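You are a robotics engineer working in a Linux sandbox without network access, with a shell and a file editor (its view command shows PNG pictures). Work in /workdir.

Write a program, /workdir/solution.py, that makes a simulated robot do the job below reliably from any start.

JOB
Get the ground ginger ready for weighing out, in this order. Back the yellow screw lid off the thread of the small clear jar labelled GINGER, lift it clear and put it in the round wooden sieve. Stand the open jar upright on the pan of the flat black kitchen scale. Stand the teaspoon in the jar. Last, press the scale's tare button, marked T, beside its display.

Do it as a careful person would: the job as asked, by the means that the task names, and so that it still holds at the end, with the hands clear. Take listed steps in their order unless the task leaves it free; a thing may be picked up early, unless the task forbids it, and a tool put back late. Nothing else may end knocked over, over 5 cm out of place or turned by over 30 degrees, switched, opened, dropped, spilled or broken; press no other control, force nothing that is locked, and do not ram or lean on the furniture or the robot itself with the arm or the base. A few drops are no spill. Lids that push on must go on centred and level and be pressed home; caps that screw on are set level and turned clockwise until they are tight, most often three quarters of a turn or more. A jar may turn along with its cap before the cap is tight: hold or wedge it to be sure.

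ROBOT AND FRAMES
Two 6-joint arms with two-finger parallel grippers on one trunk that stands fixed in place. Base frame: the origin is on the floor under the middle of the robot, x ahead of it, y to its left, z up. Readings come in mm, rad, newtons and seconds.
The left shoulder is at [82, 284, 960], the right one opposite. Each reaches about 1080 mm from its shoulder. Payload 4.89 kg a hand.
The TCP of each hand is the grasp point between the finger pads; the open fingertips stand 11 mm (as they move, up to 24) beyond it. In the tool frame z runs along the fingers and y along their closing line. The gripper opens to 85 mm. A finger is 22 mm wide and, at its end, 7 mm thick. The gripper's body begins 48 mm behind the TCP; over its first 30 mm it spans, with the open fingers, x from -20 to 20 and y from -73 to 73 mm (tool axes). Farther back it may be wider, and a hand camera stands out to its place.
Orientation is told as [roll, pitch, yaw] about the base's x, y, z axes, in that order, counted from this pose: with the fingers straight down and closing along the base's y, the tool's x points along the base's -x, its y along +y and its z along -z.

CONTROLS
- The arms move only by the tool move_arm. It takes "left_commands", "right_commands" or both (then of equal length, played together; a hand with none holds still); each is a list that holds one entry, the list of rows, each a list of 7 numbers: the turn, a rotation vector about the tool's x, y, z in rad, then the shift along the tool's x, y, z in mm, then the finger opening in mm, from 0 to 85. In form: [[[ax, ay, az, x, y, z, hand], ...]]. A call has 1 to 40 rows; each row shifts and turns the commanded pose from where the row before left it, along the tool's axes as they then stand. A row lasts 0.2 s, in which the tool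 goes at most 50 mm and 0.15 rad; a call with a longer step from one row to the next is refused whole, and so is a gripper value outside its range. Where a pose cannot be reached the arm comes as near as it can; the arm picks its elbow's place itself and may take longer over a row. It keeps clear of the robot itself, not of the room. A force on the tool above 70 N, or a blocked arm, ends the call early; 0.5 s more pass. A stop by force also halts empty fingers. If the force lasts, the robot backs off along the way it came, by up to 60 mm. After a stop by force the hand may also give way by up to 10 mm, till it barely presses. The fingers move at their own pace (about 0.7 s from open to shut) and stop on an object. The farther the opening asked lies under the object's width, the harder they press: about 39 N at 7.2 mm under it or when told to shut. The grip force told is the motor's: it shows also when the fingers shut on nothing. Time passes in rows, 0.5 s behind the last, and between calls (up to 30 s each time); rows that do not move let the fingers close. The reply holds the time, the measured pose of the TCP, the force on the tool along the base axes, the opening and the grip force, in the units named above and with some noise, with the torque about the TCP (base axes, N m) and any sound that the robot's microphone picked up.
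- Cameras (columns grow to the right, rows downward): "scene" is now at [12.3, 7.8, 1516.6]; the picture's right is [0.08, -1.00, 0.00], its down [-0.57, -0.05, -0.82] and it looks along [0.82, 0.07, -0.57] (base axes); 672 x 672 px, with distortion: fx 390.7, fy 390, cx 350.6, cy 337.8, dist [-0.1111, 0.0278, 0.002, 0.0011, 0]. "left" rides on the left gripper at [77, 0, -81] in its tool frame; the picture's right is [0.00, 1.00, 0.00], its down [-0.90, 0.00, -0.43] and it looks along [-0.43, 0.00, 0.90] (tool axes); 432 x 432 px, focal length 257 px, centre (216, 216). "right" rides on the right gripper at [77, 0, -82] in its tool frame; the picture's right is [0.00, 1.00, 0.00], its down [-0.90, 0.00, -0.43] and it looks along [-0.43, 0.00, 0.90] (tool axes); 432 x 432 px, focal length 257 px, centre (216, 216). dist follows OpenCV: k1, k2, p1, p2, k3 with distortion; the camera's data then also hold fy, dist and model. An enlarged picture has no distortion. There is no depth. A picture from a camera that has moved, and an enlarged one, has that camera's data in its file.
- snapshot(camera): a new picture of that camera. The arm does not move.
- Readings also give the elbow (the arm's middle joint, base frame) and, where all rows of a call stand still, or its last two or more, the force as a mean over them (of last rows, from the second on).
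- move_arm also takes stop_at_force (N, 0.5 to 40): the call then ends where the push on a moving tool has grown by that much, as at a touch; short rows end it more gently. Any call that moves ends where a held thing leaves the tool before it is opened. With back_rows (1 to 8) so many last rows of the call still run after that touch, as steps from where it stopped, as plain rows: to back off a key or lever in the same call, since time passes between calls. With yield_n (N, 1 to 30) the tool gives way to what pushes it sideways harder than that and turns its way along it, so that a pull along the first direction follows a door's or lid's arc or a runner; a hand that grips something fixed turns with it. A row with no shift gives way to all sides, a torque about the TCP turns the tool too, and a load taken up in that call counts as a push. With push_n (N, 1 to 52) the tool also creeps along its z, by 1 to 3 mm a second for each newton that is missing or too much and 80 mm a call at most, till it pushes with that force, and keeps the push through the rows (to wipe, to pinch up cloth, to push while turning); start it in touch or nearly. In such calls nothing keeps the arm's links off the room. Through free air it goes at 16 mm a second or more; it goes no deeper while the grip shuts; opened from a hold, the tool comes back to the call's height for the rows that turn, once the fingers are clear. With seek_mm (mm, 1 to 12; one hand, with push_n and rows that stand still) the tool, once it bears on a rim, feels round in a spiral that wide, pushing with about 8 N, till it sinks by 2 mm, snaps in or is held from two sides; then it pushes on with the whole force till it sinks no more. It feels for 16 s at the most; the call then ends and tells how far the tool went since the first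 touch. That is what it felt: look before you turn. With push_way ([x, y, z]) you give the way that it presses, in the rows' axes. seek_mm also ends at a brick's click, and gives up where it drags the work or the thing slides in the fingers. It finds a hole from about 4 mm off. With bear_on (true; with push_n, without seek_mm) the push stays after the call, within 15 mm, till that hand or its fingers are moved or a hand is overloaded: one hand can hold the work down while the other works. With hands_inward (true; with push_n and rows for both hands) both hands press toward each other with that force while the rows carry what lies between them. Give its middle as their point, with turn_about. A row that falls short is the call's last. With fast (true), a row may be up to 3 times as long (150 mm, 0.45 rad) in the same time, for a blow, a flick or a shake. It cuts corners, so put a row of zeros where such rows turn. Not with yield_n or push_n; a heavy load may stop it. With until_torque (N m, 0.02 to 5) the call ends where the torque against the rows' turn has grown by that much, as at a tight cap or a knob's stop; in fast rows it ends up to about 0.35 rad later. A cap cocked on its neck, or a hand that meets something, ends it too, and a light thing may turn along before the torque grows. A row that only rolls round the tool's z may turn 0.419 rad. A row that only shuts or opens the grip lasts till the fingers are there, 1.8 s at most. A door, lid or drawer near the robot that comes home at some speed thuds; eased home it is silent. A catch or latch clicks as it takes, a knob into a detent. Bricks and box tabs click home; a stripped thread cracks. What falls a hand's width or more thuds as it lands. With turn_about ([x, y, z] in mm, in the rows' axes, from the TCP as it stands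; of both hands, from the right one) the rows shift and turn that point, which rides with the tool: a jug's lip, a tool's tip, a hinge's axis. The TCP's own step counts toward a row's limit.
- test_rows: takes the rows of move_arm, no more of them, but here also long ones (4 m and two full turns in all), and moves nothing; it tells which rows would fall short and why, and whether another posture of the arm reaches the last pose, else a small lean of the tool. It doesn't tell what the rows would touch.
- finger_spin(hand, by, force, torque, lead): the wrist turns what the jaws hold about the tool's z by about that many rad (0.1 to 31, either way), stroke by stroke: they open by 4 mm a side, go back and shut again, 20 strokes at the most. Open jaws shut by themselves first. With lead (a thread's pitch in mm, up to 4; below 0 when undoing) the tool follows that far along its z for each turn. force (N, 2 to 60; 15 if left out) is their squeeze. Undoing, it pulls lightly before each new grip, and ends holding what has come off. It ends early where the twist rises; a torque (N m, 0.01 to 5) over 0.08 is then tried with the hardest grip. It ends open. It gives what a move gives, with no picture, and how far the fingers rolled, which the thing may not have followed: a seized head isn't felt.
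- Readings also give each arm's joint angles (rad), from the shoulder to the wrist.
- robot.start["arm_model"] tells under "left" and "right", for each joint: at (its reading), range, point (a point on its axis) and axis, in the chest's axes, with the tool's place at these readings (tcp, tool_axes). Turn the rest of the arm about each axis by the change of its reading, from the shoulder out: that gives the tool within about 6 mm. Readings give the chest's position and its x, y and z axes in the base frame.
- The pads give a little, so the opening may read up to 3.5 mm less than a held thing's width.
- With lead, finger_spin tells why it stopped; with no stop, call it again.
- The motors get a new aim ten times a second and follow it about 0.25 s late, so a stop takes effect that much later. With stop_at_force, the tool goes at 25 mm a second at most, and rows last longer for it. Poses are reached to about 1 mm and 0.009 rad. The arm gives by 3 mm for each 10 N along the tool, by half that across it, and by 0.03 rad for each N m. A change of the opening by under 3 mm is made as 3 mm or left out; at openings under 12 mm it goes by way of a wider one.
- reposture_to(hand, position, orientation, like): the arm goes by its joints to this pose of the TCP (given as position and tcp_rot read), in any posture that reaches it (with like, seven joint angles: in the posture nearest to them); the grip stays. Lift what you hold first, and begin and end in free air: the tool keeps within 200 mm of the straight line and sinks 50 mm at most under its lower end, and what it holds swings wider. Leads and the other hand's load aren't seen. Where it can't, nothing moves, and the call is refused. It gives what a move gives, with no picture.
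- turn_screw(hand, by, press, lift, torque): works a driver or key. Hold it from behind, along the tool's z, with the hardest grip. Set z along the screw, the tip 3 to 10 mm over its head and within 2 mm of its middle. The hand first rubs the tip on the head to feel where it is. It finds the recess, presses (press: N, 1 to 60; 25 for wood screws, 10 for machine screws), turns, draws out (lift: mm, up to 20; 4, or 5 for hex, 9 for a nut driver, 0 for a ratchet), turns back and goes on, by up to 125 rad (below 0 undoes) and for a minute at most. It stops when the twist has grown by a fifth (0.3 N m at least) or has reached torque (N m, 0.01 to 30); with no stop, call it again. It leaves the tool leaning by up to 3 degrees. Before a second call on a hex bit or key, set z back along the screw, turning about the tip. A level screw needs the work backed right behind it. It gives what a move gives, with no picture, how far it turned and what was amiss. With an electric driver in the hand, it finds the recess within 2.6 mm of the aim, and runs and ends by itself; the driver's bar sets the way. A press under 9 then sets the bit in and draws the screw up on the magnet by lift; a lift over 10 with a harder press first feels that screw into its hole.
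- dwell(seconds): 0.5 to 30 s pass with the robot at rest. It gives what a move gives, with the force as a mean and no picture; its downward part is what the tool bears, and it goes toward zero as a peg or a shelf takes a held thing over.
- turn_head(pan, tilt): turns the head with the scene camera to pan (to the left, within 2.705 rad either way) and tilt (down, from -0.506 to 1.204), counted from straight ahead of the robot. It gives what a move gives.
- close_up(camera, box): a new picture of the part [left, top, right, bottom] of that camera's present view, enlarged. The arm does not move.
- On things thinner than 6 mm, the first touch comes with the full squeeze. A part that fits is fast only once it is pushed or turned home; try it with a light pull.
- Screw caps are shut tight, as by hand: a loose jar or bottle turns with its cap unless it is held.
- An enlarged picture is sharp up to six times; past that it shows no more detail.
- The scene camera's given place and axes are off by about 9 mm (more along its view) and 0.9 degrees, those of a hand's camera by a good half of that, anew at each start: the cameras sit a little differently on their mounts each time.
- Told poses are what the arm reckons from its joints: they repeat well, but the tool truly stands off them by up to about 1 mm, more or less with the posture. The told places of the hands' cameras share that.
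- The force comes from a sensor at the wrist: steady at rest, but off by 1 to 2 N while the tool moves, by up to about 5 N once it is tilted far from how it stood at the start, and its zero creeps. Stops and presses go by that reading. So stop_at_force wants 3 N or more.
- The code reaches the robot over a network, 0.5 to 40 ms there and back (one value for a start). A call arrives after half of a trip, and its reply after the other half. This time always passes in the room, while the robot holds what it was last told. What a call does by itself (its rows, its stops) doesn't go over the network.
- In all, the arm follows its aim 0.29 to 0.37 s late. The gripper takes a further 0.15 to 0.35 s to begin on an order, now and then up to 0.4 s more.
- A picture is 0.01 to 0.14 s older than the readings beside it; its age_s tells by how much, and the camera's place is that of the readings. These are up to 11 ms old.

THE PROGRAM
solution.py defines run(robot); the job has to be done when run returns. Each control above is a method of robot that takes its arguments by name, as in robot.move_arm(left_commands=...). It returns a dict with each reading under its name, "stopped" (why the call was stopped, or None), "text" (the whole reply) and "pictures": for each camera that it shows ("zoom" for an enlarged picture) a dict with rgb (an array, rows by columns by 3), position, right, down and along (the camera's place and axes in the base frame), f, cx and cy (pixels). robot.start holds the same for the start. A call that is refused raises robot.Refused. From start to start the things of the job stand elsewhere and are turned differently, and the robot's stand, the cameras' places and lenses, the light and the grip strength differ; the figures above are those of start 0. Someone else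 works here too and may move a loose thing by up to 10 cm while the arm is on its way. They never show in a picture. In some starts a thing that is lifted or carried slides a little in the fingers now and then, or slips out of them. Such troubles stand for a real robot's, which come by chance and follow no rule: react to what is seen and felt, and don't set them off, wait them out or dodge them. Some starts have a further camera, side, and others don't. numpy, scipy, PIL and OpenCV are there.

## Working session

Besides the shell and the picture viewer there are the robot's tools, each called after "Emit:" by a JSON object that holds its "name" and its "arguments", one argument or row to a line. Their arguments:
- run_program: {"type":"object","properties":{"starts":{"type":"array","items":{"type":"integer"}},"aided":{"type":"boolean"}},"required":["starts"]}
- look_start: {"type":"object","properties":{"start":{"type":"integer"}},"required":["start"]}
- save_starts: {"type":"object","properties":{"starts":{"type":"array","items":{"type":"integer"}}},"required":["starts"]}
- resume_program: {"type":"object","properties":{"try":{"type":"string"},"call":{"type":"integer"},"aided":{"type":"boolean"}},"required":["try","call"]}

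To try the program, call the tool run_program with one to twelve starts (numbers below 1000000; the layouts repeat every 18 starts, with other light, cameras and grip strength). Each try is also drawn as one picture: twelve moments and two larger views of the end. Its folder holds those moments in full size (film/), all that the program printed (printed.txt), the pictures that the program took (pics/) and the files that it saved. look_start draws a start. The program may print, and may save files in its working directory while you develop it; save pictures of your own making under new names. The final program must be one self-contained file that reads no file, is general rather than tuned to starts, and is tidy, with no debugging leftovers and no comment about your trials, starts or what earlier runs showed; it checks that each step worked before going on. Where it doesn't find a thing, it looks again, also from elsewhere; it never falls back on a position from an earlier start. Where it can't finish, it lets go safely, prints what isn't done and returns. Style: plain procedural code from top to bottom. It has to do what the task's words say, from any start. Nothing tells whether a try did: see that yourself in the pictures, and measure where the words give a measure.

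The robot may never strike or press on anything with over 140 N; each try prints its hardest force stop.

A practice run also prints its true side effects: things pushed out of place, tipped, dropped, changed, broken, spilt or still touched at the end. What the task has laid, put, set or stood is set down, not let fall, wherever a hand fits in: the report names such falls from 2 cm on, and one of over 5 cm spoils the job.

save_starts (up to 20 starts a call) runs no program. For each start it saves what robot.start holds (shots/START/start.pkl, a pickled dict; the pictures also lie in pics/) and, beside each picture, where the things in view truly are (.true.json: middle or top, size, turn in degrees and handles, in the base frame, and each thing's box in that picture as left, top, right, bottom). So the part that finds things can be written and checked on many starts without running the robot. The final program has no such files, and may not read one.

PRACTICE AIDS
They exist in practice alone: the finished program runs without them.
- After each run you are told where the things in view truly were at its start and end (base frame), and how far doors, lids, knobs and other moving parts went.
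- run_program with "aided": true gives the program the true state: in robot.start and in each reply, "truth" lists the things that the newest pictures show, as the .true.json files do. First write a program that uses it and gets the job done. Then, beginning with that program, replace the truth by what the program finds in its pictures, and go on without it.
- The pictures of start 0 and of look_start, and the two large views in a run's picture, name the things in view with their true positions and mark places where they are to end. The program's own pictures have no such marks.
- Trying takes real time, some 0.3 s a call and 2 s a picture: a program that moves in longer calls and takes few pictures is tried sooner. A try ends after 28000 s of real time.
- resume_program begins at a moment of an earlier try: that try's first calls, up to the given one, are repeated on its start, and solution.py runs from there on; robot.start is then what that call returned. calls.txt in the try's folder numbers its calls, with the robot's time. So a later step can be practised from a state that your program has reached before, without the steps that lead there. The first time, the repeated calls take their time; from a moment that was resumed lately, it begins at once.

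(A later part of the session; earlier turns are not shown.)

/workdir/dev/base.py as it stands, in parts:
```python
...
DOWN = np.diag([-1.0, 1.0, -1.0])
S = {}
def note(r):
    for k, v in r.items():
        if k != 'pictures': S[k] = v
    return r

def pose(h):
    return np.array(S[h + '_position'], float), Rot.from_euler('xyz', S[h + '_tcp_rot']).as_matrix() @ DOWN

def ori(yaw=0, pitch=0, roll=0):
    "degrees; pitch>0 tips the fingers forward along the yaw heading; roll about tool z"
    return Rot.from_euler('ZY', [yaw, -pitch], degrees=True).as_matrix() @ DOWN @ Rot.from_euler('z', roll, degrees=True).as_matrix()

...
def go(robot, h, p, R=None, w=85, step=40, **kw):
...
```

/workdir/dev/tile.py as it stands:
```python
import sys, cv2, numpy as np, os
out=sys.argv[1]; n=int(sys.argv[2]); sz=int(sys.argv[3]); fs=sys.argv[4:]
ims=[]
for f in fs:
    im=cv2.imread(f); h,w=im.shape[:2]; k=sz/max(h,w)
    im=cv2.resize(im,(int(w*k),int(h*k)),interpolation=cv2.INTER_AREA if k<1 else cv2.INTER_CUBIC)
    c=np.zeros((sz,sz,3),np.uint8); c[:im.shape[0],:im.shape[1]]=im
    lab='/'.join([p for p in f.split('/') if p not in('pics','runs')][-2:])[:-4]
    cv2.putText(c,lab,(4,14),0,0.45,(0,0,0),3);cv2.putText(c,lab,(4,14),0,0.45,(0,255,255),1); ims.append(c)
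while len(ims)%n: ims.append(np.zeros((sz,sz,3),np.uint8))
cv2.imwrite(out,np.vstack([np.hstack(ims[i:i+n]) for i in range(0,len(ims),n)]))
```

View /workdir/dev/t.png

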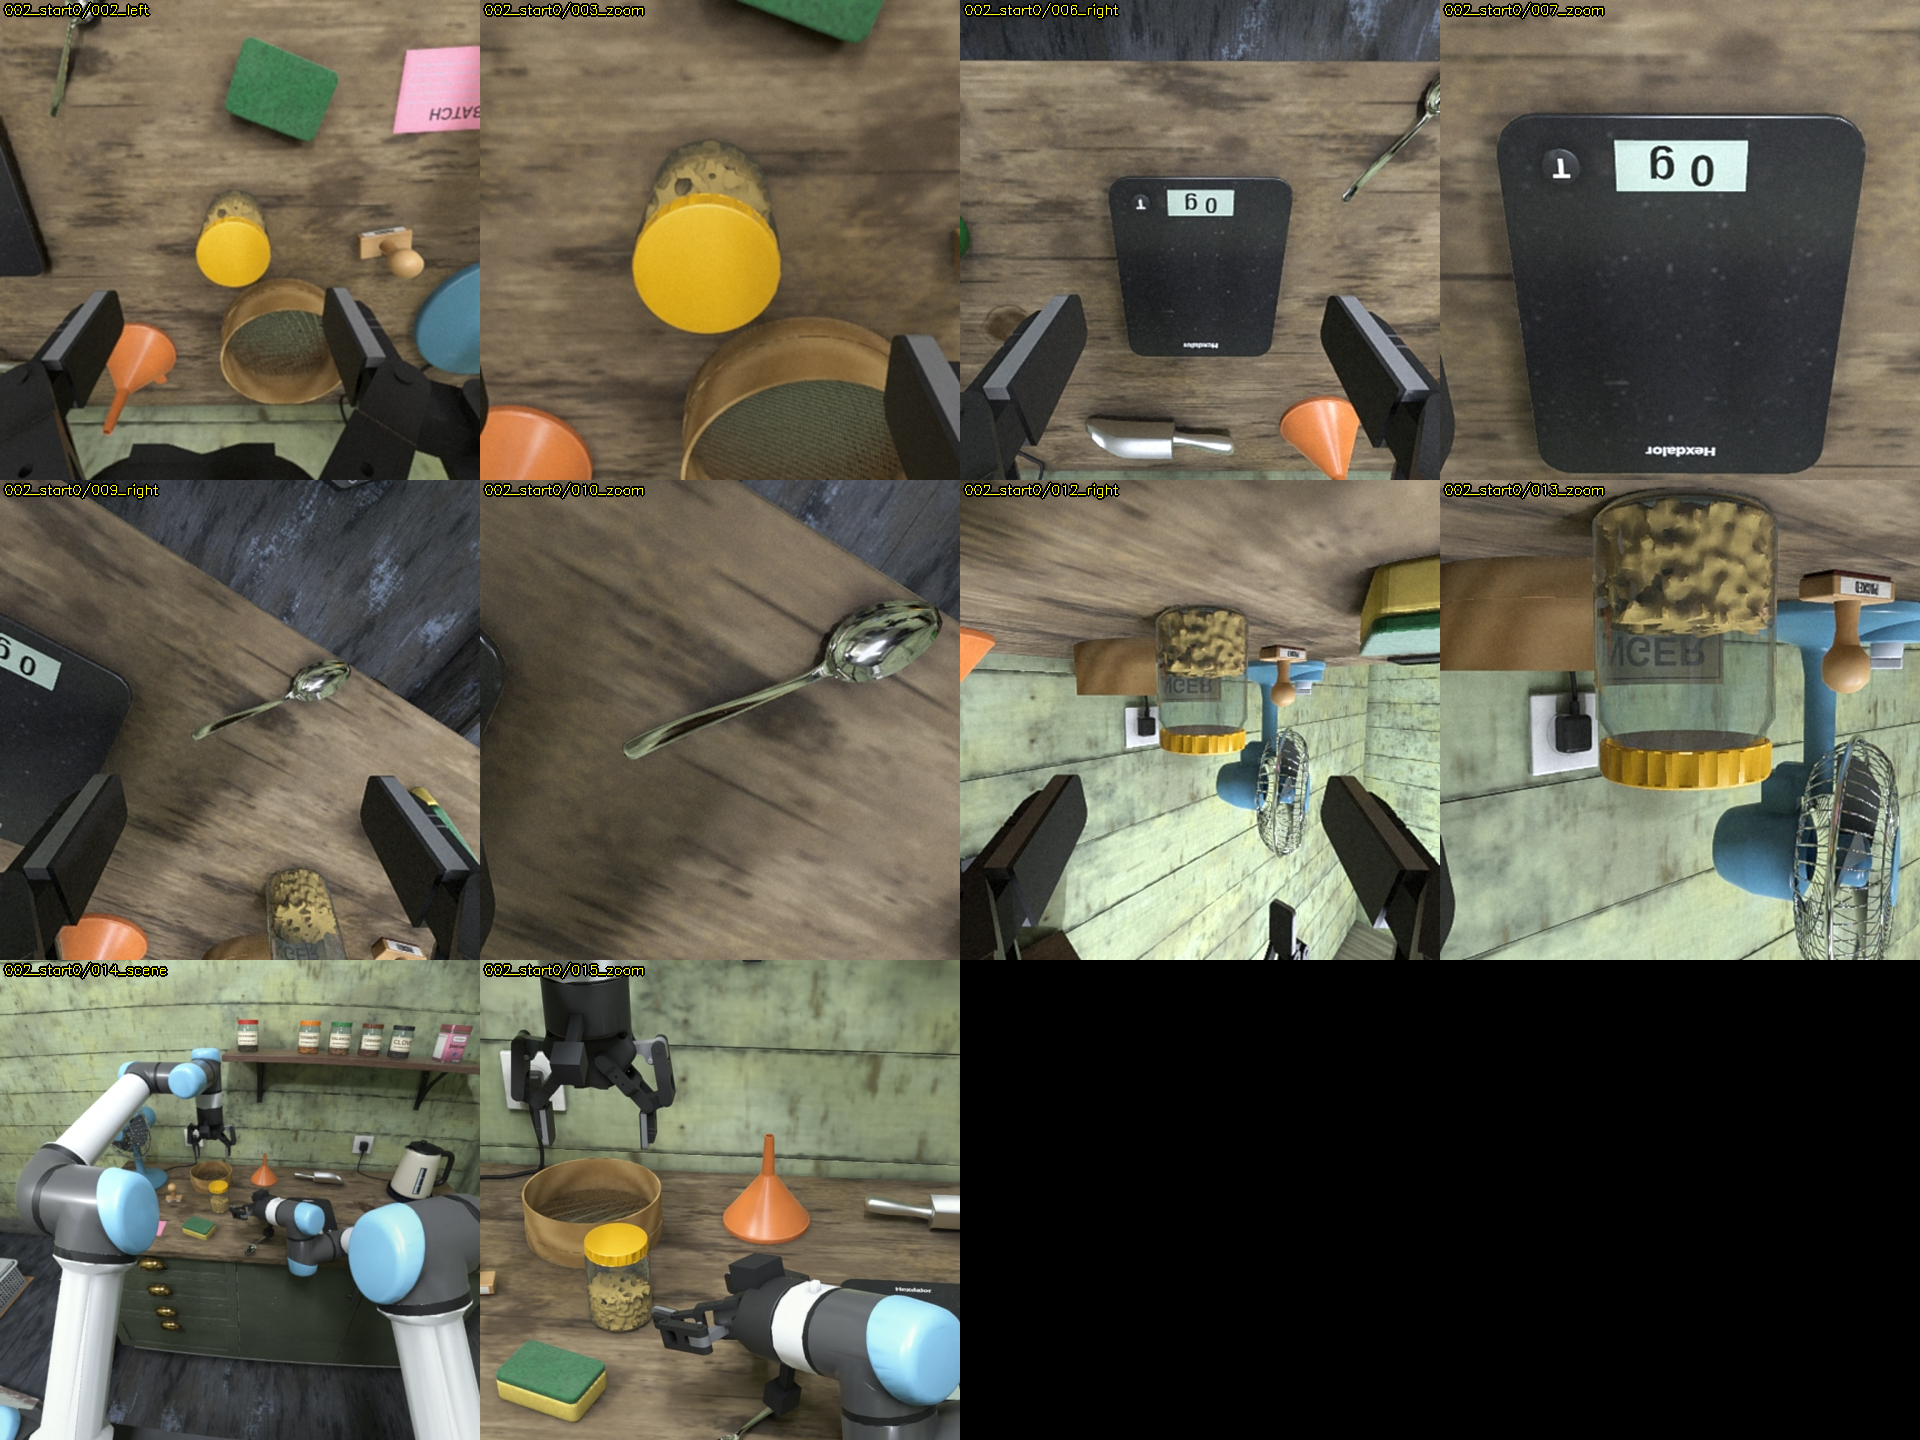

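View /workdir/runs/002_start0/pics/015_zoom.png

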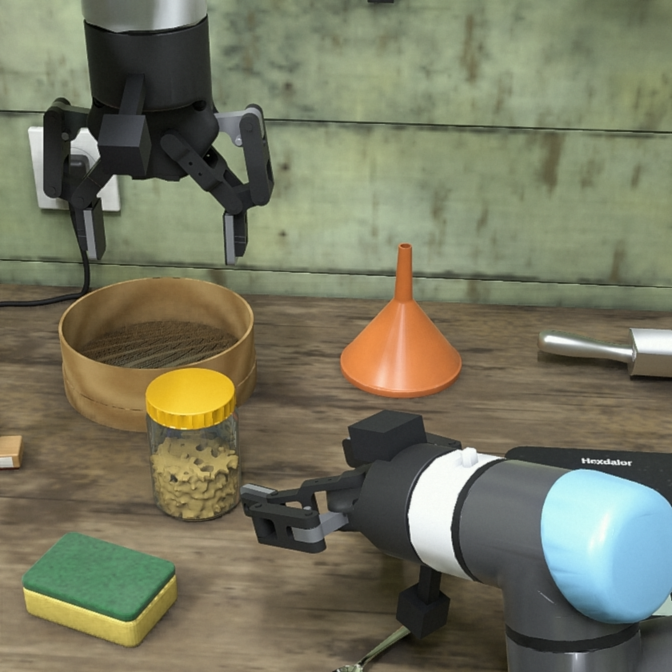

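```bash
cd /workdir; cat >> dev/base.py <<'E'

LIVE = [0, 1, 3, 4, 5, 6]
def fk(h, q):
    m = S['model'][h]
    R = np.eye(3); t = np.zeros(3); pts = []; axes = []
    for i in LIVE:
        a = np.array(m['axis'][i], float); a /= np.linalg.norm(a); c = np.array(m['point'][i], float)
        pts.append(R @ c + t); axes.append(R @ a)
        Ri = cv2.Rodrigues(a * (q[i] - m['at'][i]))[0]
        t = R @ (c - Ri @ c) + t; R = R @ Ri
    c0 = np.array(S['chest position'])
    return R @ np.array(m['tcp']) + t + c0, R @ np.array(m['tool_axes']).T, np.array(pts) + c0, np.array(axes)

def ik(h, p, R, q, it=40):
    q = np.array(q, float)
    for _ in range(it):
        p1, R1, pts, axes = fk(h, q)
        e = np.r_[(p - p1) / 300, Rot.from_matrix(R @ R1.T).as_rotvec()]
        if np.abs(e).max() < 1e-3:
            lim = np.array(S['model'][h]['range'])
            return q if np.all((q >= lim[:, 0] - 1e-6) & (q <= lim[:, 1] + 1e-6)) else None
        J = np.vstack([np.cross(axes, p1 - pts).T / 300, axes.T])
        d = J.T @ np.linalg.solve(J @ J.T + 1e-4 * np.eye(6), e)
        q[LIVE] += d * min(1, 0.4 / np.abs(d).max())
    return None
E
cat > dev/k.py <<'E'
import sys; sys.path.insert(0,'dev')
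from base import *
import pickle
s=pickle.load(open('shots/0/start.pkl','rb')); note(s); S['model']=s['arm_model']
np.set_printoptions(precision=3,suppress=True)
print(fk('right',[0.368, 0.754, 0.0, 1.611, 3.553, 1.183, -0.145]))
print(Rot.from_euler('xyz',[0.018, -1.218, 0.765]).as_matrix()@DOWN)
for seed in ([0.4,0.5,0,1.3,0.5,-1.57,0.0],[0.4,0.5,0,1.3,0.5,-1.57,3.0],[0.4,0.5,0,1.3,4.0,-1.57,0.0]):
  for p,R in [([450,-150,1150],ori(35,78,180)),([750,100,950],ori(40,78,180)),([768,-150,975],ori(25,78,180))]:
    q=ik('right',np.array(p),R,seed); print(p,q, None if q is None else fk('right',q)[2].round(0).tolist())
E
python3 dev/k.py
```

```text
(array([735.466,  82.247, 999.224]), array([[-0.249, -0.704,  0.665],
       [-0.24 ,  0.71 ,  0.662],
       [-0.938,  0.006, -0.346]]), array([[  60.   , -419.9  ,  960.   ],
       [  10.342, -291.14 ,  960.   ],
       [ 328.914, -308.736, 1269.86 ],
       [ 585.282, -209.855,  990.161],
       [ 539.602,  -91.425,  990.118],
       [ 640.885,  -11.774, 1048.286]]), array([[ 0.   ,  0.   ,  1.   ],
       [-0.36 ,  0.933,  0.   ],
       [-0.36 ,  0.933,  0.   ],
       [ 0.36 , -0.933, -0.   ],
       [-0.349, -0.134, -0.928],
       [ 0.665,  0.662, -0.346]]))
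[[-0.249 -0.705  0.664]
 [-0.239  0.71   0.663]
 [-0.938  0.006 -0.345]]
[450, -150, 1150] [ 0.001 -0.404  0.     2.112 -0.117 -0.976 -0.144] [[60.0, -420.0, 960.0], [60.0, -282.0, 960.0], [-107.0, -413.0, 1351.0], [281.0, -413.0, 1297.0], [281.0, -286.0, 1297.0], [336.0, -230.0, 1180.0]]
[750, 100, 950] [ 0.411  0.735  0.     1.305  0.251 -1.29  -0.061] [[60.0, -420.0, 960.0], [5.0, -293.0, 960.0], [319.0, -300.0, 1275.0], [639.0, -160.0, 1098.0], [588.0, -44.0, 1098.0], [644.0, 11.0, 980.0]]
[768, -150, 975] [ 0.072  0.484  0.     1.663  0.352 -1.215 -0.079] [[60.0, -420.0, 960.0], [50.0, -282.0, 960.0], [257.0, -399.0, 1336.0], [585.0, -375.0, 1123.0], [575.0, -248.0, 1123.0], [642.0, -209.0, 1005.0]]
[450, -150, 1150] [ 0.001 -0.404  0.     2.112 -0.117 -0.975 -0.144] [[60.0, -420.0, 960.0], [60.0, -282.0, 960.0], [-107.0, -413.0, 1351.0], [281.0, -413.0, 1297.0], [281.0, -286.0, 1297.0], [336.0, -230.0, 1180.0]]
[750, 100, 950] [ 0.411  0.735  0.     1.305  0.251 -1.29  -0.061] [[60.0, -420.0, 960.0], [5.0, -293.0, 960.0], [319.0, -300.0, 1275.0], [639.0, -160.0, 1098.0], [588.0, -44.0, 1098.0], [644.0, 11.0, 980.0]]
[768, -150, 975] [ 0.072  0.484  0.     1.663  0.352 -1.215 -0.079] [[60.0, -420.0, 960.0], [50.0, -282.0, 960.0], [257.0, -399.0, 1336.0], [585.0, -375.0, 1123.0], [575.0, -248.0, 1123.0], [642.0, -209.0, 1005.0]]
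[450, -150, 1150] None None
[750, 100, 950] None None
[768, -150, 975] None None
```

```bash
cd /workdir; cat >> dev/base.py <<'E'

def rpy(R):
    return [float(a) for a in Rot.from_matrix(R @ DOWN).as_euler('xyz')]
E
cat dev/base.py > solution.py; cat >> solution.py <<'E'

def run(robot):
    note(robot.start); S['model'] = robot.start['arm_model']
    T = {t['name']: t for t in robot.start['truth']}
    j = np.array(T['ginger jar']['centre'])
    go(robot, 'left', [600, 300, 1200], ori(0))
    p, R = np.array([550., -150, 1200]), ori(35, 78, 180)
    q = ik('right', p, R, [0.4,0.5,0,1.3,0.5,-1.57,0.0])
    r = note(robot.reposture_to(hand='right', position=p.tolist(), orientation=rpy(R), like=q.tolist()))
    print(q, r['text'])
    go(robot, 'right', [600, 0, 1200], ori(90, 115, 180))
    robot.snapshot(camera='right')
    robot.close_up(camera='right', box=[86,86,346,346])
    go(robot, 'left', [600, 300, 1200], ori(-90))
    robot.close_up(camera='right', box=[86,86,346,346])
    go(robot, 'left', [600, 300, 1200], ori(0), w=70)
    go(robot, 'left', [600, 300, 1200], ori(90), w=70)
    robot.close_up(camera='right', box=[86,86,346,346])
    go(robot, 'left', [600, 300, 1200], ori(90), w=0)
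    robot.dwell(seconds=1)
    robot.close_up(camera='right', box=[86,86,346,346])
    robot.snapshot(camera='left')
    go(robot, 'left', [600, 300, 1200], ori(180), w=0)
    robot.close_up(camera='right', box=[86,86,346,346])
    robot.snapshot(camera='scene')
E
```

```text
(no output)
```

Emit:
{"name": "run_program", "arguments": {
  "starts": [0],
  "aided": true
}}

```text
start 0: the program ran to its end; ended at 25 s after 17 calls; force stops 0; side effects: none; picture: runs/003_start0/film.png
truly, at the start (base frame, mm): ginger jar middle [836.0, 183.0, 950.0], turned 94.0 degrees; screw lid of the ginger jar middle [836.0, 183.0, 996.0], turned 94.0 degrees; drum sieve middle [1017.0, 248.0, 931.0], turned 97.0 degrees; kitchen scale pan top [818.0, -150.0, 918.0], turned -90.0 degrees; teaspoon middle [659.0, 26.0, 907.0], turned 148.0 degrees; kitchen scale tare button middle [714.0, -205.0, 919.0], slid to -0.0 (shut 0.0, open 2.0); batch card middle [700.0, 420.0, 901.0], turned -88.0 degrees; sponge middle [700.0, 230.0, 916.0]; ink pad middle [684.0, 610.0, 906.0], turned 0.0 degrees; rubber stamp middle [870.0, 370.0, 939.0], turned -80.0 degrees
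truly, at the end (base frame, mm): ginger jar middle [836.0, 183.0, 950.0], turned 94.0 degrees; screw lid of the ginger jar middle [836.0, 183.0, 996.0], turned 94.0 degrees; drum sieve middle [1017.0, 248.0, 931.0], turned 97.0 degrees; kitchen scale pan top [818.0, -150.0, 918.0], turned -90.0 degrees; teaspoon middle [659.0, 26.0, 907.0], turned 148.0 degrees; kitchen scale tare button middle [714.0, -205.0, 919.0], slid to -0.0 (shut 0.0, open 2.0); sponge middle [700.0, 230.0, 916.0]; batch card middle [700.0, 420.0, 901.0], turned -88.0 degrees; kitchen scale middle [800.0, -150.0, 909.0], turned -90.0 degrees; rubber stamp middle [870.0, 370.0, 939.0], turned -80.0 degrees; ink pad middle [684.0, 610.0, 906.0], turned 0.0 degrees
truly, parts that move: kitchen scale tare button slides from 0 (shut) to 2 (open) mm: -0 at the start, -0 to -0 on the way, -0 at the end
go left [ 600  300 1200] err [-0.3  0.7  1. ] [0. 0. 0.] None [] F [0.1, 0.1, -0.1] w 85.2 t 2.1 wall 1.2
[ 6.88757013e-04 -1.64253661e-01  0.00000000e+00  1.81710452e+00
 -1.71771486e-01 -9.75858478e-01 -1.44381166e-01] t: 5.8
left_position: [599.7, 300.6, 1201.0]
left_tcp_rot: [0.0, 0.0, 0.0]
left_force: [0.5, 0.5, 0.4]
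left_wrist_torque: [-0.07, 0.06, 0.0]
left_width: 85.2
left_grip_force: 0.1
left_joint angles: [-0.028, 0.115, 0.0, 1.3, 1.415, 1.571, -0.028]
left_elbow: [109.0, 414.1, 1381.9]
right_position: [549.7, -149.7, 1199.9]
right_tcp_rot: [0.0, 1.365, -2.529]
right_force: [1.4, 1.1, -2.7]
right_wrist_torque: [0.16, -0.26, 0.02]
right_width: 85.2
right_grip_force: 0.1
right_joint angles: [0.0, -0.166, 0.0, 1.82, -0.166, -0.972, -0.143]
right_elbow: [-10.0, -413.0, 1379.0]
chest position: [-0.0, 0.1, 960.0]
chest axes: [[1.0, 0.0, 0.0], [0.0, 1.0, 0.0], [0.0, 0.0, 1.0]]
head pan, tilt: [0.08, 0.611]
go right [ 600    0 1200] err [ 0.1 -0.7 -0.3] [-0.007 -0.009  0.001] None [] F [1.3, -1.8, -3.9] w 85.2 t 8.2 wall 2.0
go left [ 600  300 1200] err [-0.3 -0.1 -0.9] [0.002 0.    0.001] None [] F [0.4, -0.2, 0.3] w 85.2 t 11.6 wall 1.9
go left [ 600  300 1200] err [0.4 0.1 0.4] [0. 0. 0.] None [] F [0.3, -0.6, -0.2] w 70.4 t 14.8 wall 1.8
go left [ 600  300 1200] err [ 0.7 -1.2  0.5] [0.    0.    0.004] None [] F [0.2, 0.0, -0.1] w 70.4 t 18.9 wall 2.2
go left [ 600  300 1200] err [ 0.2  0.5 -0.6] [ 0.     0.    -0.007] None [] F [0.2, 0.2, 0.6] w 0.0 t 20.4 wall 0.9
go left [ 600  300 1200] err [-0.7  1.3 -0.4] [0.002 0.004 0.057] None [] F [0.3, 0.3, 0.3] w 0.0 t 25.2 wall 2.5
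```

```bash
cd /workdir; cat > dev/g.py <<'E'
import cv2, json, glob, numpy as np
fs=sorted(glob.glob('runs/003_start0/pics/*zoom.png'))
ims=[]
for f in fs:
    c=json.load(open(f[:-3]+'json')); im=cv2.imread(f)
    M=np.array([c['right'],c['down'],c['along']])
    X,Z=np.meshgrid(np.arange(480,720,.5),np.arange(1420,1160,-.5))
    P=np.stack([X,X*0+300,Z],-1)-c['position']; Q=P@M.T
    o=cv2.remap(im,(Q[...,0]/Q[...,2]*c['f']+c['cx']-.5).astype('f'),(Q[...,1]/Q[...,2]*c['f']+c['cy']-.5).astype('f'),cv2.INTER_CUBIC)
    o=np.clip((o/255.)**0.6*255,0,255).astype('u1')
    for x in range(0,480,40): cv2.line(o,(x,0),(x,520),(0,0,255) if x==240 else (255,160,0),1)
    for z in range(0,520,40): cv2.line(o,(0,z),(480,z),(0,0,255) if z==440 else (255,160,0),1)
    ims.append(o)
ims.append(cv2.resize(cv2.imread(glob.glob('runs/003_start0/pics/*left.png')[-1]),(480,520)))
cv2.imwrite('dev/t.png',np.vstack([np.hstack(ims[:3]),np.hstack(ims[3:6])]))
E
python3 dev/g.py
```

```text
(no output)
```

View /workdir/dev/t.png

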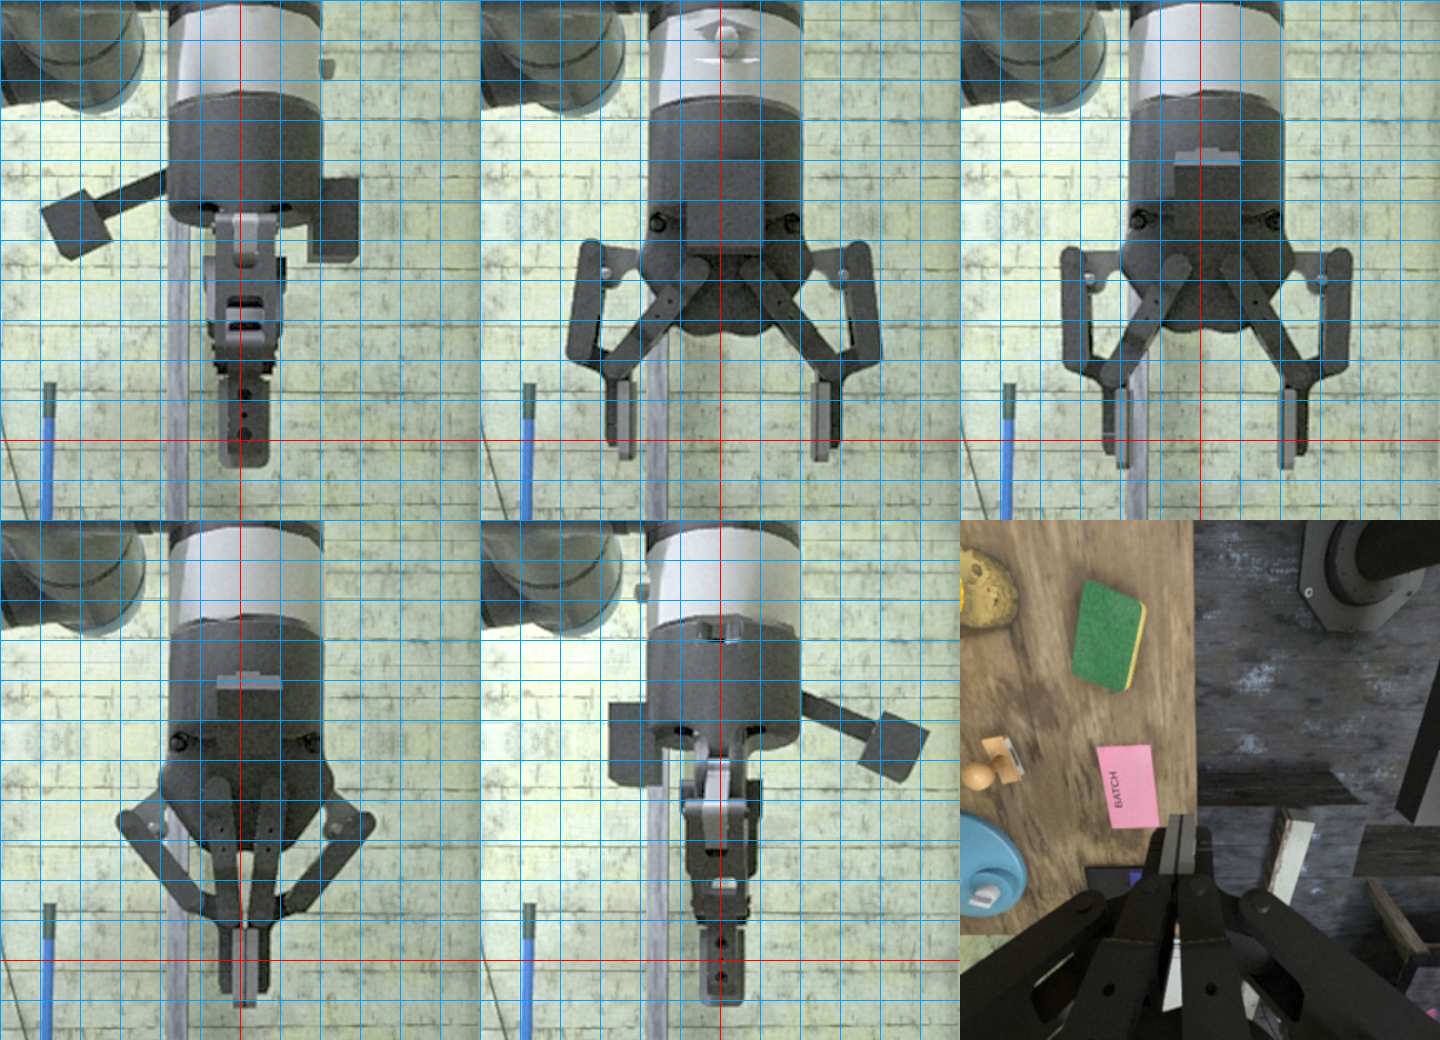

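```bash
cd /workdir; cat >> dev/base.py <<'E'

def tr(r, *names):
    for t in r.get('truth', []):
        if any(n in t['name'] for n in names): print('   ', {k: v for k, v in t.items() if k in ('name', 'centre', 'yaw', 'tilt', 'foot_top_z', 'now')})

def show(h):
    print('   ', h, S[h+'_position'], S[h+'_tcp_rot'], 'F', S[h+'_force'], 'T', S[h+'_wrist_torque'], 'w', S[h+'_width'], 'g', S[h+'_grip_force'], S['stopped'])

def grip(robot, h, w):
    r = note(robot.move_arm(**{h + '_commands': [[[0,0,0,0,0,0,w]]]}))
    show(h); return r
E
cat dev/base.py > solution.py; cat >> solution.py <<'E'

def run(robot):
    note(robot.start); S['model'] = robot.start['arm_model']
    T = {t['name']: t for t in robot.start['truth']}
    j = np.array(T['ginger jar']['centre'])
    go(robot, 'left', [600, 350, 1200], ori(0))
    p, R = np.array([550., -150, 1200]), ori(35, 72, 180)
    q = ik('right', p, R, [0.4,0.5,0,1.3,0.5,-1.57,0.0])
    r = note(robot.reposture_to(hand='right', position=p.tolist(), orientation=rpy(R), like=q.tolist()))
    R = ori(40, 72, 180)
    g = np.array([j[0], j[1], 952])
    go(robot, 'right', g - 100 * R[:, 2], R)
    robot.snapshot(camera='right')
    go(robot, 'right', g, R, step=20)
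    grip(robot, 'right', 0)
    robot.snapshot(camera='right')
    go(robot, 'left', [j[0], j[1], 1090], ori(-140-30))
    robot.snapshot(camera='left')
    go(robot, 'left', [j[0], j[1], 1007], ori(-140-30), step=15)
    grip(robot, 'left', 0); show('right')
    robot.snapshot(camera='left'); robot.snapshot(camera='right')
    tr(robot.snapshot(camera='scene'), 'ginger')
    for k in range(6):
        r = note(robot.move_arm(left_commands=[[[0,0,-0.0873,0,0,0,0]]*2])); show('left'); show('right')
    print(r['text'])
    tr(robot.snapshot(camera='right'), 'ginger')
    for k in range(8):
        grip(robot, 'left', 80)
        r = note(robot.move_arm(left_commands=[[[0,0,0.349,0,0,0,80]]*3])); show('left')
        r = note(robot.finger_spin(hand='left', by=-1.05, force=30, lead=-3)); print([l for l in r['text'].split('\n') if not l.startswith(('left_','right_','chest'))]); show('left')
        tr(robot.snapshot(camera='right'), 'ginger')
        if S['left_width'] < 73: break
E
```

```text
(no output)
```

Emit:
{"name": "run_program", "arguments": {
  "starts": [13],
  "aided": true
}}

```text
start 13: the program ran to its end; ended at 103 s after 53 calls; force stops 0; side effects: ginger jar is still touched; picture: runs/004_start13/film.png
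truly, at the start (base frame, mm): ginger jar middle [780.0, 99.0, 950.0], turned 134.0 degrees; screw lid of the ginger jar middle [780.0, 99.0, 996.0], turned 134.0 degrees; drum sieve middle [956.0, 356.0, 931.0], turned 1.0 degrees; kitchen scale pan top [768.0, -50.0, 918.0], turned -90.0 degrees; teaspoon middle [751.0, 301.0, 907.0], turned -67.0 degrees; phone stand middle [-1458.0, 1720.0, 895.0], turned 138.0 degrees; kitchen scale tare button middle [664.0, -105.0, 919.0], slid to -0.0 (shut 0.0, open 2.0); sponge middle [650.0, 330.0, 916.0]
truly, at the end (base frame, mm): ginger jar middle [780.0, 99.0, 950.0], turned 134.0 degrees; screw lid of the ginger jar middle [780.0, 98.0, 999.0], turned -46.0 degrees; drum sieve middle [956.0, 356.0, 931.0], turned 1.0 degrees; kitchen scale pan top [768.0, -50.0, 918.0], turned -90.0 degrees; teaspoon middle [751.0, 301.0, 907.0], turned -67.0 degrees; phone stand middle [-1458.0, 1720.0, 895.0], turned 138.0 degrees; kitchen scale tare button middle [664.0, -105.0, 919.0], slid to -0.0 (shut 0.0, open 2.0); kitchen scale middle [750.0, -50.0, 909.0], turned -90.0 degrees; funnel middle [1020.0, 130.0, 962.0], turned 20.0 degrees; sponge middle [650.0, 330.0, 916.0]; flour scoop middle [1020.0, -110.0, 921.0], turned 88.0 degrees; rubber stamp middle [820.0, 470.0, 939.0], turned -80.0 degrees; mug middle [680.0, -330.0, 947.0], turned -160.0 degrees; batch card middle [650.0, 520.0, 901.0], turned -88.0 degrees
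truly, parts that move: kitchen scale tare button slides from 0 (shut) to 2 (open) mm: -0 at the start, -0 to -0 on the way, -0 at the end; desk fan vanes turns from 0 (shut) to 180 (open) degrees: 0 at the start, 0 to 0 on the way, 0 at the end; top drawer slides from 0 (shut) to 455 (open) mm: 0 at the start, 0 to 0 on the way, 0 at the end
, -0.5, -0.2] T [0.07, -0.01, -0.01] w 80.8 g 0.1 None
    left [780.5, 98.7, 1010.3] [0.005, 0.007, -2.969] F [-0.5, -0.3, 0.1] T [0.03, -0.09, 0.01] w 80.8 g 0.0 None
['t: 74.6', 'fingers rolled: -1.047', 'strokes: 1']
    left [780.5, 99.0, 1010.7] [0.01, 0.0, -1.92] F [-0.7, -0.4, -0.3] T [0.06, -0.11, 0.01] w 85.1 g 0.1 None
    {'name': 'ginger jar', 'centre': [780.0, 99.0, 950.0], 'yaw': 134.0, 'tilt': 0, 'foot_top_z': [900.0, 1000.0]}
    {'name': 'screw lid of the ginger jar', 'centre': [781.0, 99.0, 999.0], 'yaw': 134.0, 'tilt': 0, 'foot_top_z': [992.0, 1006.0]}
    left [780.5, 99.0, 1010.7] [0.01, 0.0, -1.92] F [-0.5, -0.2, -0.4] T [0.02, -0.08, 0.0] w 80.3 g 0.1 None
    left [780.5, 99.0, 1010.4] [0.005, 0.009, -2.967] F [-0.2, -0.7, -0.1] T [0.1, -0.04, 0.0] w 80.3 g 0.0 None
['t: 83.7', 'fingers rolled: -1.047', 'strokes: 1']
    left [780.3, 99.0, 1011.3] [0.011, 0.003, -1.92] F [-0.2, -0.5, -0.5] T [0.06, -0.05, 0.01] w 84.8 g 0.2 None
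    {'name': 'ginger jar', 'centre': [780.0, 99.0, 950.0], 'yaw': 134.0, 'tilt': 0, 'foot_top_z': [900.0, 1000.0]}
    {'name': 'screw lid of the ginger jar', 'centre': [781.0, 99.0, 999.0], 'yaw': -166.0, 'tilt': 0, 'foot_top_z': [992.0, 1006.0]}
    left [780.3, 99.0, 1011.3] [0.011, 0.003, -1.92] F [-0.3, -0.2, -0.1] T [0.03, -0.05, 0.0] w 79.5 g 0.0 None
    left [780.5, 99.2, 1011.2] [0.005, 0.005, -2.965] F [-0.3, 0.2, -0.3] T [-0.04, -0.04, 0.02] w 79.5 g 0.0 None
['t: 93.0', 'fingers rolled: -1.047', 'strokes: 1']
    left [780.4, 98.9, 1011.5] [0.01, 0.004, -1.918] F [-0.1, -0.2, -0.4] T [0.04, -0.03, 0.01] w 84.8 g 0.1 None
    {'name': 'ginger jar', 'centre': [780.0, 99.0, 950.0], 'yaw': 134.0, 'tilt': 0, 'foot_top_z': [900.0, 1000.0]}
    {'name': 'screw lid of the ginger jar', 'centre': [781.0, 99.0, 999.0], 'yaw': -106.0, 'tilt': 0, 'foot_top_z': [992.0, 1006.0]}
    left [780.4, 98.9, 1011.5] [0.01, 0.004, -1.918] F [-0.1, 0.3, -0.4] T [-0.03, -0.03, 0.01] w 80.8 g 0.0 None
    left [780.5, 99.0, 1011.3] [0.009, 0.01, -2.969] F [-0.3, -0.6, -0.3] T [0.09, -0.07, 0.01] w 80.8 g 0.1 None
['t: 102.6', 'fingers rolled: -1.047', 'strokes: 1']
    left [780.0, 98.6, 1011.7] [0.011, 0.004, -1.916] F [-1.1, -0.2, 0.0] T [0.03, -0.16, 0.03] w 85.1 g 0.1 None
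    {'name': 'ginger jar', 'centre': [780.0, 99.0, 950.0], 'yaw': 134.0, 'tilt': 0, 'foot_top_z': [900.0, 1000.0]}
    {'name': 'screw lid of the ginger jar', 'centre': [780.0, 98.0, 999.0], 'yaw': -46.0, 'tilt': 0, 'foot_top_z': [992.0, 1006.0]}
```

```bash
cd /workdir; head -62 runs/004_start13/printed.txt | grep -v "^left_\|^right_\|^chest" | cut -c1-220; P=runs/004_start13/pics; ls $P | grep png | tr '\n' ' '; python3 dev/tile.py dev/t.png 4 432 $(ls $P/*.png | grep -v 000_ | head -8)
```

```text
go left [ 600  350 1200] err [0.  0.  0.2] [ 0.002  0.004 -0.   ] None [] F [-1.0, -0.8, 0.2] w 85.1 t 1.9 wall 1.5
go right [707.1  37.9 982.9] err [-0.9  0.4 -0.5] [ 0.001 -0.002 -0.001] None [] F [0.7, -0.9, -1.9] w 85.1 t 8.1 wall 2.2
go right [780.  99. 952.] err [ 1.   0.  -0.2] [ 0.    -0.002 -0.   ] None [] F [1.0, -0.7, -2.1] w 85.1 t 9.9 wall 1.3
    right [780.8, 98.9, 952.3] [0.005, 1.255, -2.438] F [0.5, -0.7, -1.6] T [0.1, -0.15, 0.09] w 70.7 g 45.2 None
go left [ 780.   99. 1090.] err [ 0.5  0.2 -0.7] [ 0.003  0.002 -0.   ] None [] F [-0.6, 0.0, -0.4] w 85.1 t 17.3 wall 5.6
go left [ 780.   99. 1007.] err [-0.2  0.   0.4] [-0.005  0.002 -0.002] None [] F [-0.4, -0.1, -0.1] w 85.1 t 19.2 wall 2.0
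    left [779.9, 98.6, 1007.8] [0.007, 0.002, -2.965] F [0.1, 0.1, 0.0] T [-0.13, -0.01, 0.0] w 68.8 g 44.5 None
    right [780.5, 99.0, 952.3] [0.002, 1.255, -2.441] F [0.5, -0.7, -2.1] T [0.19, -0.16, 0.13] w 70.7 g 44.5 None
    {'name': 'ginger jar', 'centre': [780.0, 99.0, 950.0], 'yaw': 134.0, 'tilt': 0, 'foot_top_z': [900.0, 1000.0]}
    {'name': 'screw lid of the ginger jar', 'centre': [781.0, 98.0, 996.0], 'yaw': 134.0, 'tilt': 0, 'foot_top_z': [989.0, 1003.0]}
    left [779.8, 98.9, 1007.9] [0.005, 0.002, -2.819] F [-0.7, -1.0, -0.6] T [0.09, -0.09, -0.87] w 68.8 g 44.9 None
    right [780.3, 99.3, 952.3] [-0.003, 1.255, -2.417] F [1.4, 0.2, -1.4] T [0.15, -0.05, 0.97] w 70.7 g 44.3 None
    left [780.0, 98.5, 1008.0] [0.007, 0.003, -2.63] F [-0.5, -0.6, 0.5] T [0.02, -0.11, -0.44] w 68.8 g 45.0 None
    right [780.5, 99.0, 952.3] [0.007, 1.255, -2.424] F [1.5, 0.3, -1.9] T [0.11, -0.12, 0.58] w 70.7 g 44.7 None
    left [780.2, 98.6, 1008.2] [0.005, 0.0, -2.442] F [0.0, -1.2, 1.3] T [-0.02, -0.09, -0.07] w 68.8 g 44.7 None
    right [780.5, 99.1, 952.3] [0.002, 1.253, -2.44] F [1.1, 0.8, -1.8] T [0.07, -0.09, 0.18] w 70.7 g 44.8 None
    left [780.0, 98.8, 1008.2] [0.009, -0.002, -2.273] F [0.1, -2.0, 2.2] T [0.17, -0.2, -0.07] w 68.8 g 43.9 None
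    right [780.5, 99.2, 952.3] [0.011, 1.253, -2.433] F [1.2, 0.9, -1.9] T [0.02, -0.12, 0.16] w 70.7 g 44.2 None
    left [780.0, 98.5, 1008.3] [0.009, 0.0, -2.093] F [-1.0, -1.6, 2.1] T [0.11, -0.18, -0.07] w 68.8 g 45.0 None
    right [780.4, 99.1, 952.2] [0.009, 1.255, -2.433] F [0.1, -0.2, -1.7] T [0.03, -0.13, 0.17] w 70.7 g 45.2 None
    left [780.3, 98.6, 1008.6] [0.005, -0.002, -1.92] F [-0.1, -1.5, 2.1] T [0.16, -0.34, -0.07] w 68.8 g 44.7 None
    right [780.5, 99.2, 952.3] [0.007, 1.253, -2.435] F [-0.1, 0.5, -1.3] T [0.0, -0.08, 0.13] w 70.7 g 44.5 None
t: 28.0
left joints allow a turn about the tool's z of: [1.396, -4.712]
    {'name': 'ginger jar', 'centre': [780.0, 99.0, 950.0], 'yaw': 134.0, 'tilt': 0, 'foot_top_z': [900.0, 1000.0]}
    {'name': 'screw lid of the ginger jar', 'centre': [781.0, 99.0, 997.0], 'yaw': -166.0, 'tilt': 0, 'foot_top_z': [990.0, 1004.0]}
    left [779.9, 99.4, 1007.5] [0.005, -0.002, -1.918] F [-0.7, -0.7, -0.1] T [0.08, -0.11, 0.0] w 80.8 g 0.0 None
    left [780.0, 98.8, 1007.5] [0.007, 0.004, -2.969] F [0.3, -0.1, -0.5] T [0.0, 0.04, 0.0] w 80.8 g 0.0 None
['t: 37.5', 'fingers rolled: -1.047', 'strokes: 1']
    left [780.1, 98.3, 1008.3] [0.009, 0.005, -1.916] F [-0.1, 0.0, -0.6] T [0.0, -0.03, 0.01] w 84.8 g 0.0 None
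    {'name': 'ginger jar', 'centre': [781.0, 99.0, 950.0], 'yaw': 134.0, 'tilt': 0, 'foot_top_z': [900.0, 1000.0]}
    {'name': 'screw lid of the ginger jar', 'centre': [781.0, 98.0, 997.0], 'yaw': -106.0, 'tilt': 0, 'foot_top_z': [990.0, 1004.0]}
    left [780.1, 98.3, 1008.3] [0.009, 0.005, -1.916] F [-0.1, -0.1, -0.6] T [0.02, -0.03, 0.01] w 80.8 g 0.1 None
    left [780.1, 98.4, 1008.3] [0.009, 0.002, -2.965] F [-0.3, -0.4, 0.3] T [0.04, -0.06, 0.0] w 80.8 g 0.0 None
['t: 46.9', 'fingers rolled: -1.047', 'strokes: 1']
    left [780.2, 98.5, 1009.2] [0.005, 0.002, -1.916] F [0.3, 0.0, -0.1] T [0.0, 0.02, 0.0] w 85.1 g 0.1 None
    {'name': 'ginger jar', 'centre': [781.0, 98.0, 950.0], 'yaw': 134.0, 'tilt': 0, 'foot_top_z': [900.0, 1000.0]}
    {'name': 'screw lid of the ginger jar', 'centre': [781.0, 98.0, 998.0], 'yaw': -46.0, 'tilt': 0, 'foot_top_z': [991.0, 1005.0]}
    left [780.2, 98.5, 1009.2] [0.005, 0.002, -1.916] F [0.1, -0.1, -0.1] T [0.02, -0.01, 0.01] w 80.3 g 0.1 None
    left [780.3, 98.6, 1008.9] [0.007, 0.007, -2.967] F [0.1, -0.1, -0.5] T [0.01, 0.0, 0.0] w 80.3 g 0.1 None
['t: 56.2', 'fingers rolled: -1.047', 'strokes: 1']
    left [780.4, 98.6, 1009.9] [0.009, 0.002, -1.92] F [-0.5, -0.5, -0.2] T [0.06, -0.08, 0.0] w 84.8 g 0.1 None
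    {'name': 'ginger jar', 'centre': [781.0, 99.0, 950.0], 'yaw': 134.0, 'tilt': 0, 'foot_top_z': [900.0, 1000.0]}
    {'name': 'screw lid of the ginger jar', 'centre': [781.0, 98.0, 999.0], 'yaw': 14.0, 'tilt': 0, 'foot_top_z': [992.0, 1006.0]}
000_left.png 000_right.png 000_scene.png 005_right.png 009_right.png 012_left.png 015_left.png 016_right.png 017_scene.png 025_right.png 030_right.png 035_right.png 040_right.png 045_right.png 050_right.png 055_right.png 060_right.png 065_right.png 
```

View /workdir/dev/t.png

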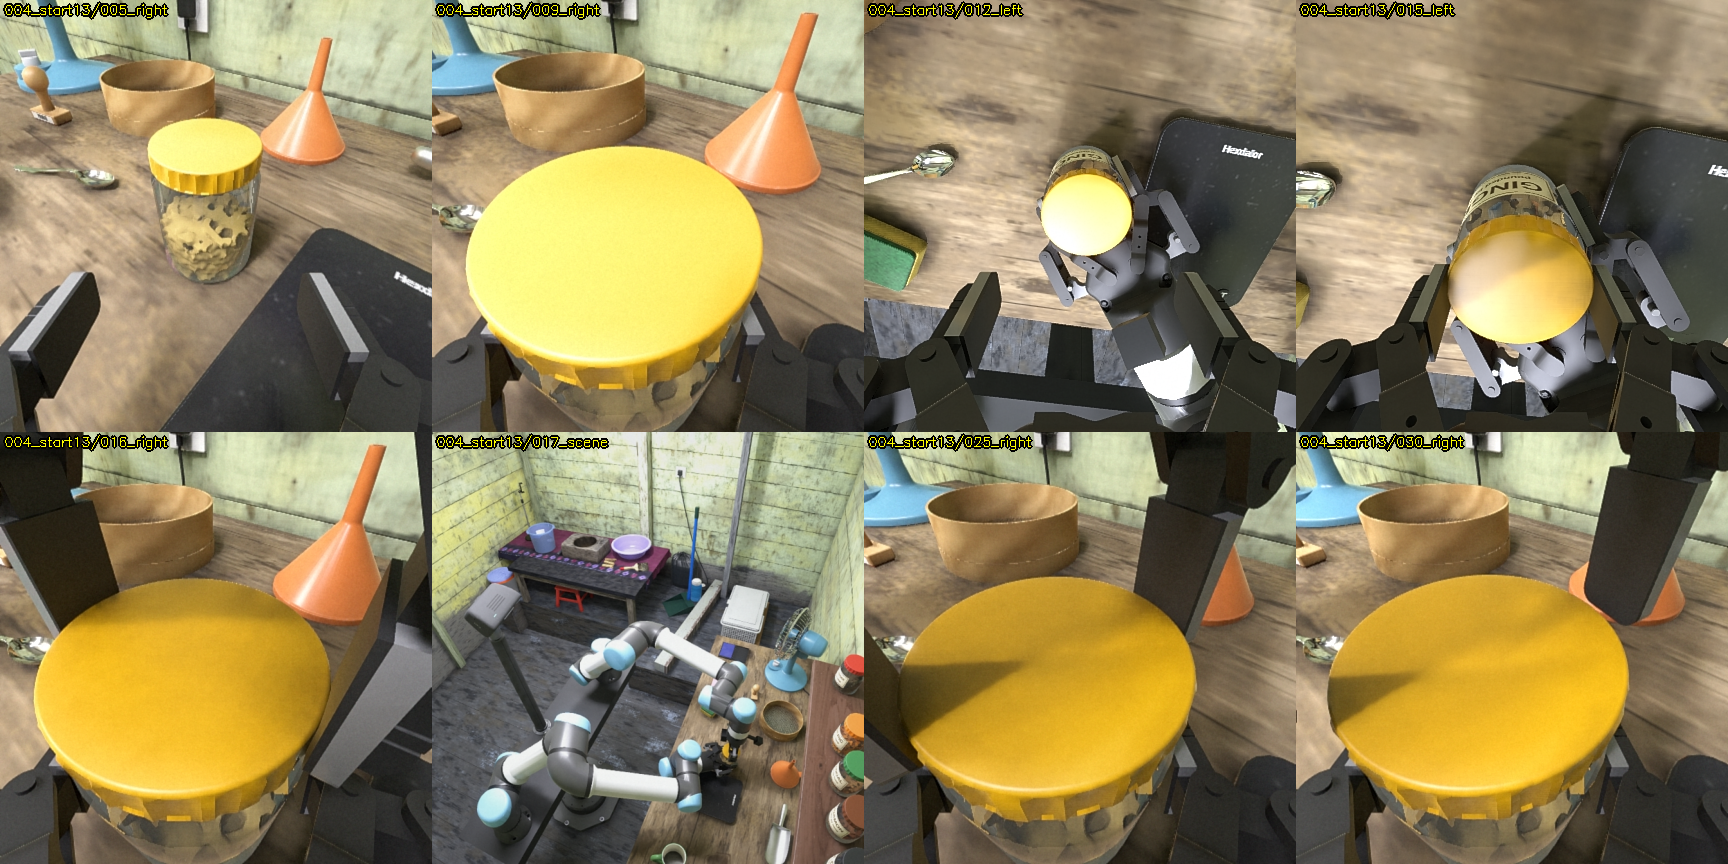

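```bash
cd /workdir; sed -n 20,53p runs/004_start13/calls.txt | tr '\n' ';'; cat dev/base.py > solution.py; cat >> solution.py <<'E'

def run(robot):
    note(robot.start); S['model'] = robot.start.get('arm_model'); print('model', S['model'] is not None, list(robot.start))
    j = np.array([780, 99, 950]); sv = np.array([956., 356]); 
    grip(robot, 'left', 0)
    p, R = pose('left')
    go(robot, 'left', p + [0,0,5], R, w=0, stop_at_force=6)
    go(robot, 'left', p + [0,0,40], R, w=0, step=15)
    tr(robot.snapshot(camera='right'), 'ginger'); robot.snapshot(camera='left')
    go(robot, 'left', [800, 250, 1050], ori(-60), w=0)
    R = ori(-5, 18)
    go(robot, 'left', [930, 356, 1010], R, w=0)
    tr(robot.snapshot(camera='left'), 'ginger', 'sieve')
    go(robot, 'left', [950, 356, 960], R, w=0, step=20)
    go(robot, 'left', [950, 356, 915], R, w=0, step=4, stop_at_force=4)
    tr(robot.snapshot(camera='left'), 'ginger', 'sieve')
    grip(robot, 'left', 80)
    tr(robot.snapshot(camera='left'), 'ginger', 'sieve')
    go(robot, 'left', [900, 356, 1040], R, w=80, step=20)
    tr(robot.snapshot(camera='left'), 'ginger', 'sieve')
    go(robot, 'left', [700, 356, 1100], ori(0), w=85)
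    p, R = pose('right')
    go(robot, 'right', p + [0,0,28], R, w=0, step=10)
    show('right')
    R = ori(25, 72, 180)
    go(robot, 'right', [768, -50, 980], R, w=0, step=20)
    tr(robot.snapshot(camera='right'), 'ginger')
    go(robot, 'right', [768, -50, 960], R, w=0, step=2, stop_at_force=4)
    grip(robot, 'right', 85)
    p, R = pose('right')
    go(robot, 'right', p - 100*R[:,2], R, w=85, step=20)
    tr(robot.snapshot(camera='right'), 'ginger')
    go(robot, 'right', [550,-250,1150], R, w=85)
    go(robot, 'left', [768, -50, 1100], ori(-20), w=85)
    tr(robot.snapshot(camera='left'), 'ginger')
    robot.close_up(camera='left', box=[108,108,324,324])
    go(robot, 'left', [751, 301, 1000], ori(-67), w=85)
    tr(robot.snapshot(camera='left'), 'spoon')
    go(robot, 'left', [751, 301, 930], ori(-67+90, 45), w=85)
    tr(robot.snapshot(camera='left'), 'spoon')
    robot.close_up(camera='left', box=[66,108,366,408])
E
```

```text
20 28.0 s move_arm;21 28.0 s snapshot;22 29.2 s move_arm;23 30.5 s move_arm;24 37.5 s finger_spin;25 37.5 s snapshot;26 38.6 s move_arm;27 39.9 s move_arm;28 46.9 s finger_spin;29 46.9 s snapshot;30 48.2 s move_arm;31 49.4 s move_arm;32 56.2 s finger_spin;33 56.2 s snapshot;34 57.2 s move_arm;35 58.5 s move_arm;36 65.5 s finger_spin;37 65.5 s snapshot;38 66.6 s move_arm;39 67.9 s move_arm;40 74.6 s finger_spin;41 74.6 s snapshot;42 75.7 s move_arm;43 76.9 s move_arm;44 83.7 s finger_spin;45 83.7 s snapshot;46 84.8 s move_arm;47 86.0 s move_arm;48 93.0 s finger_spin;49 93.0 s snapshot;50 94.3 s move_arm;51 95.6 s move_arm;52 102.6 s finger_spin;53 102.6 s snapshot;
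```

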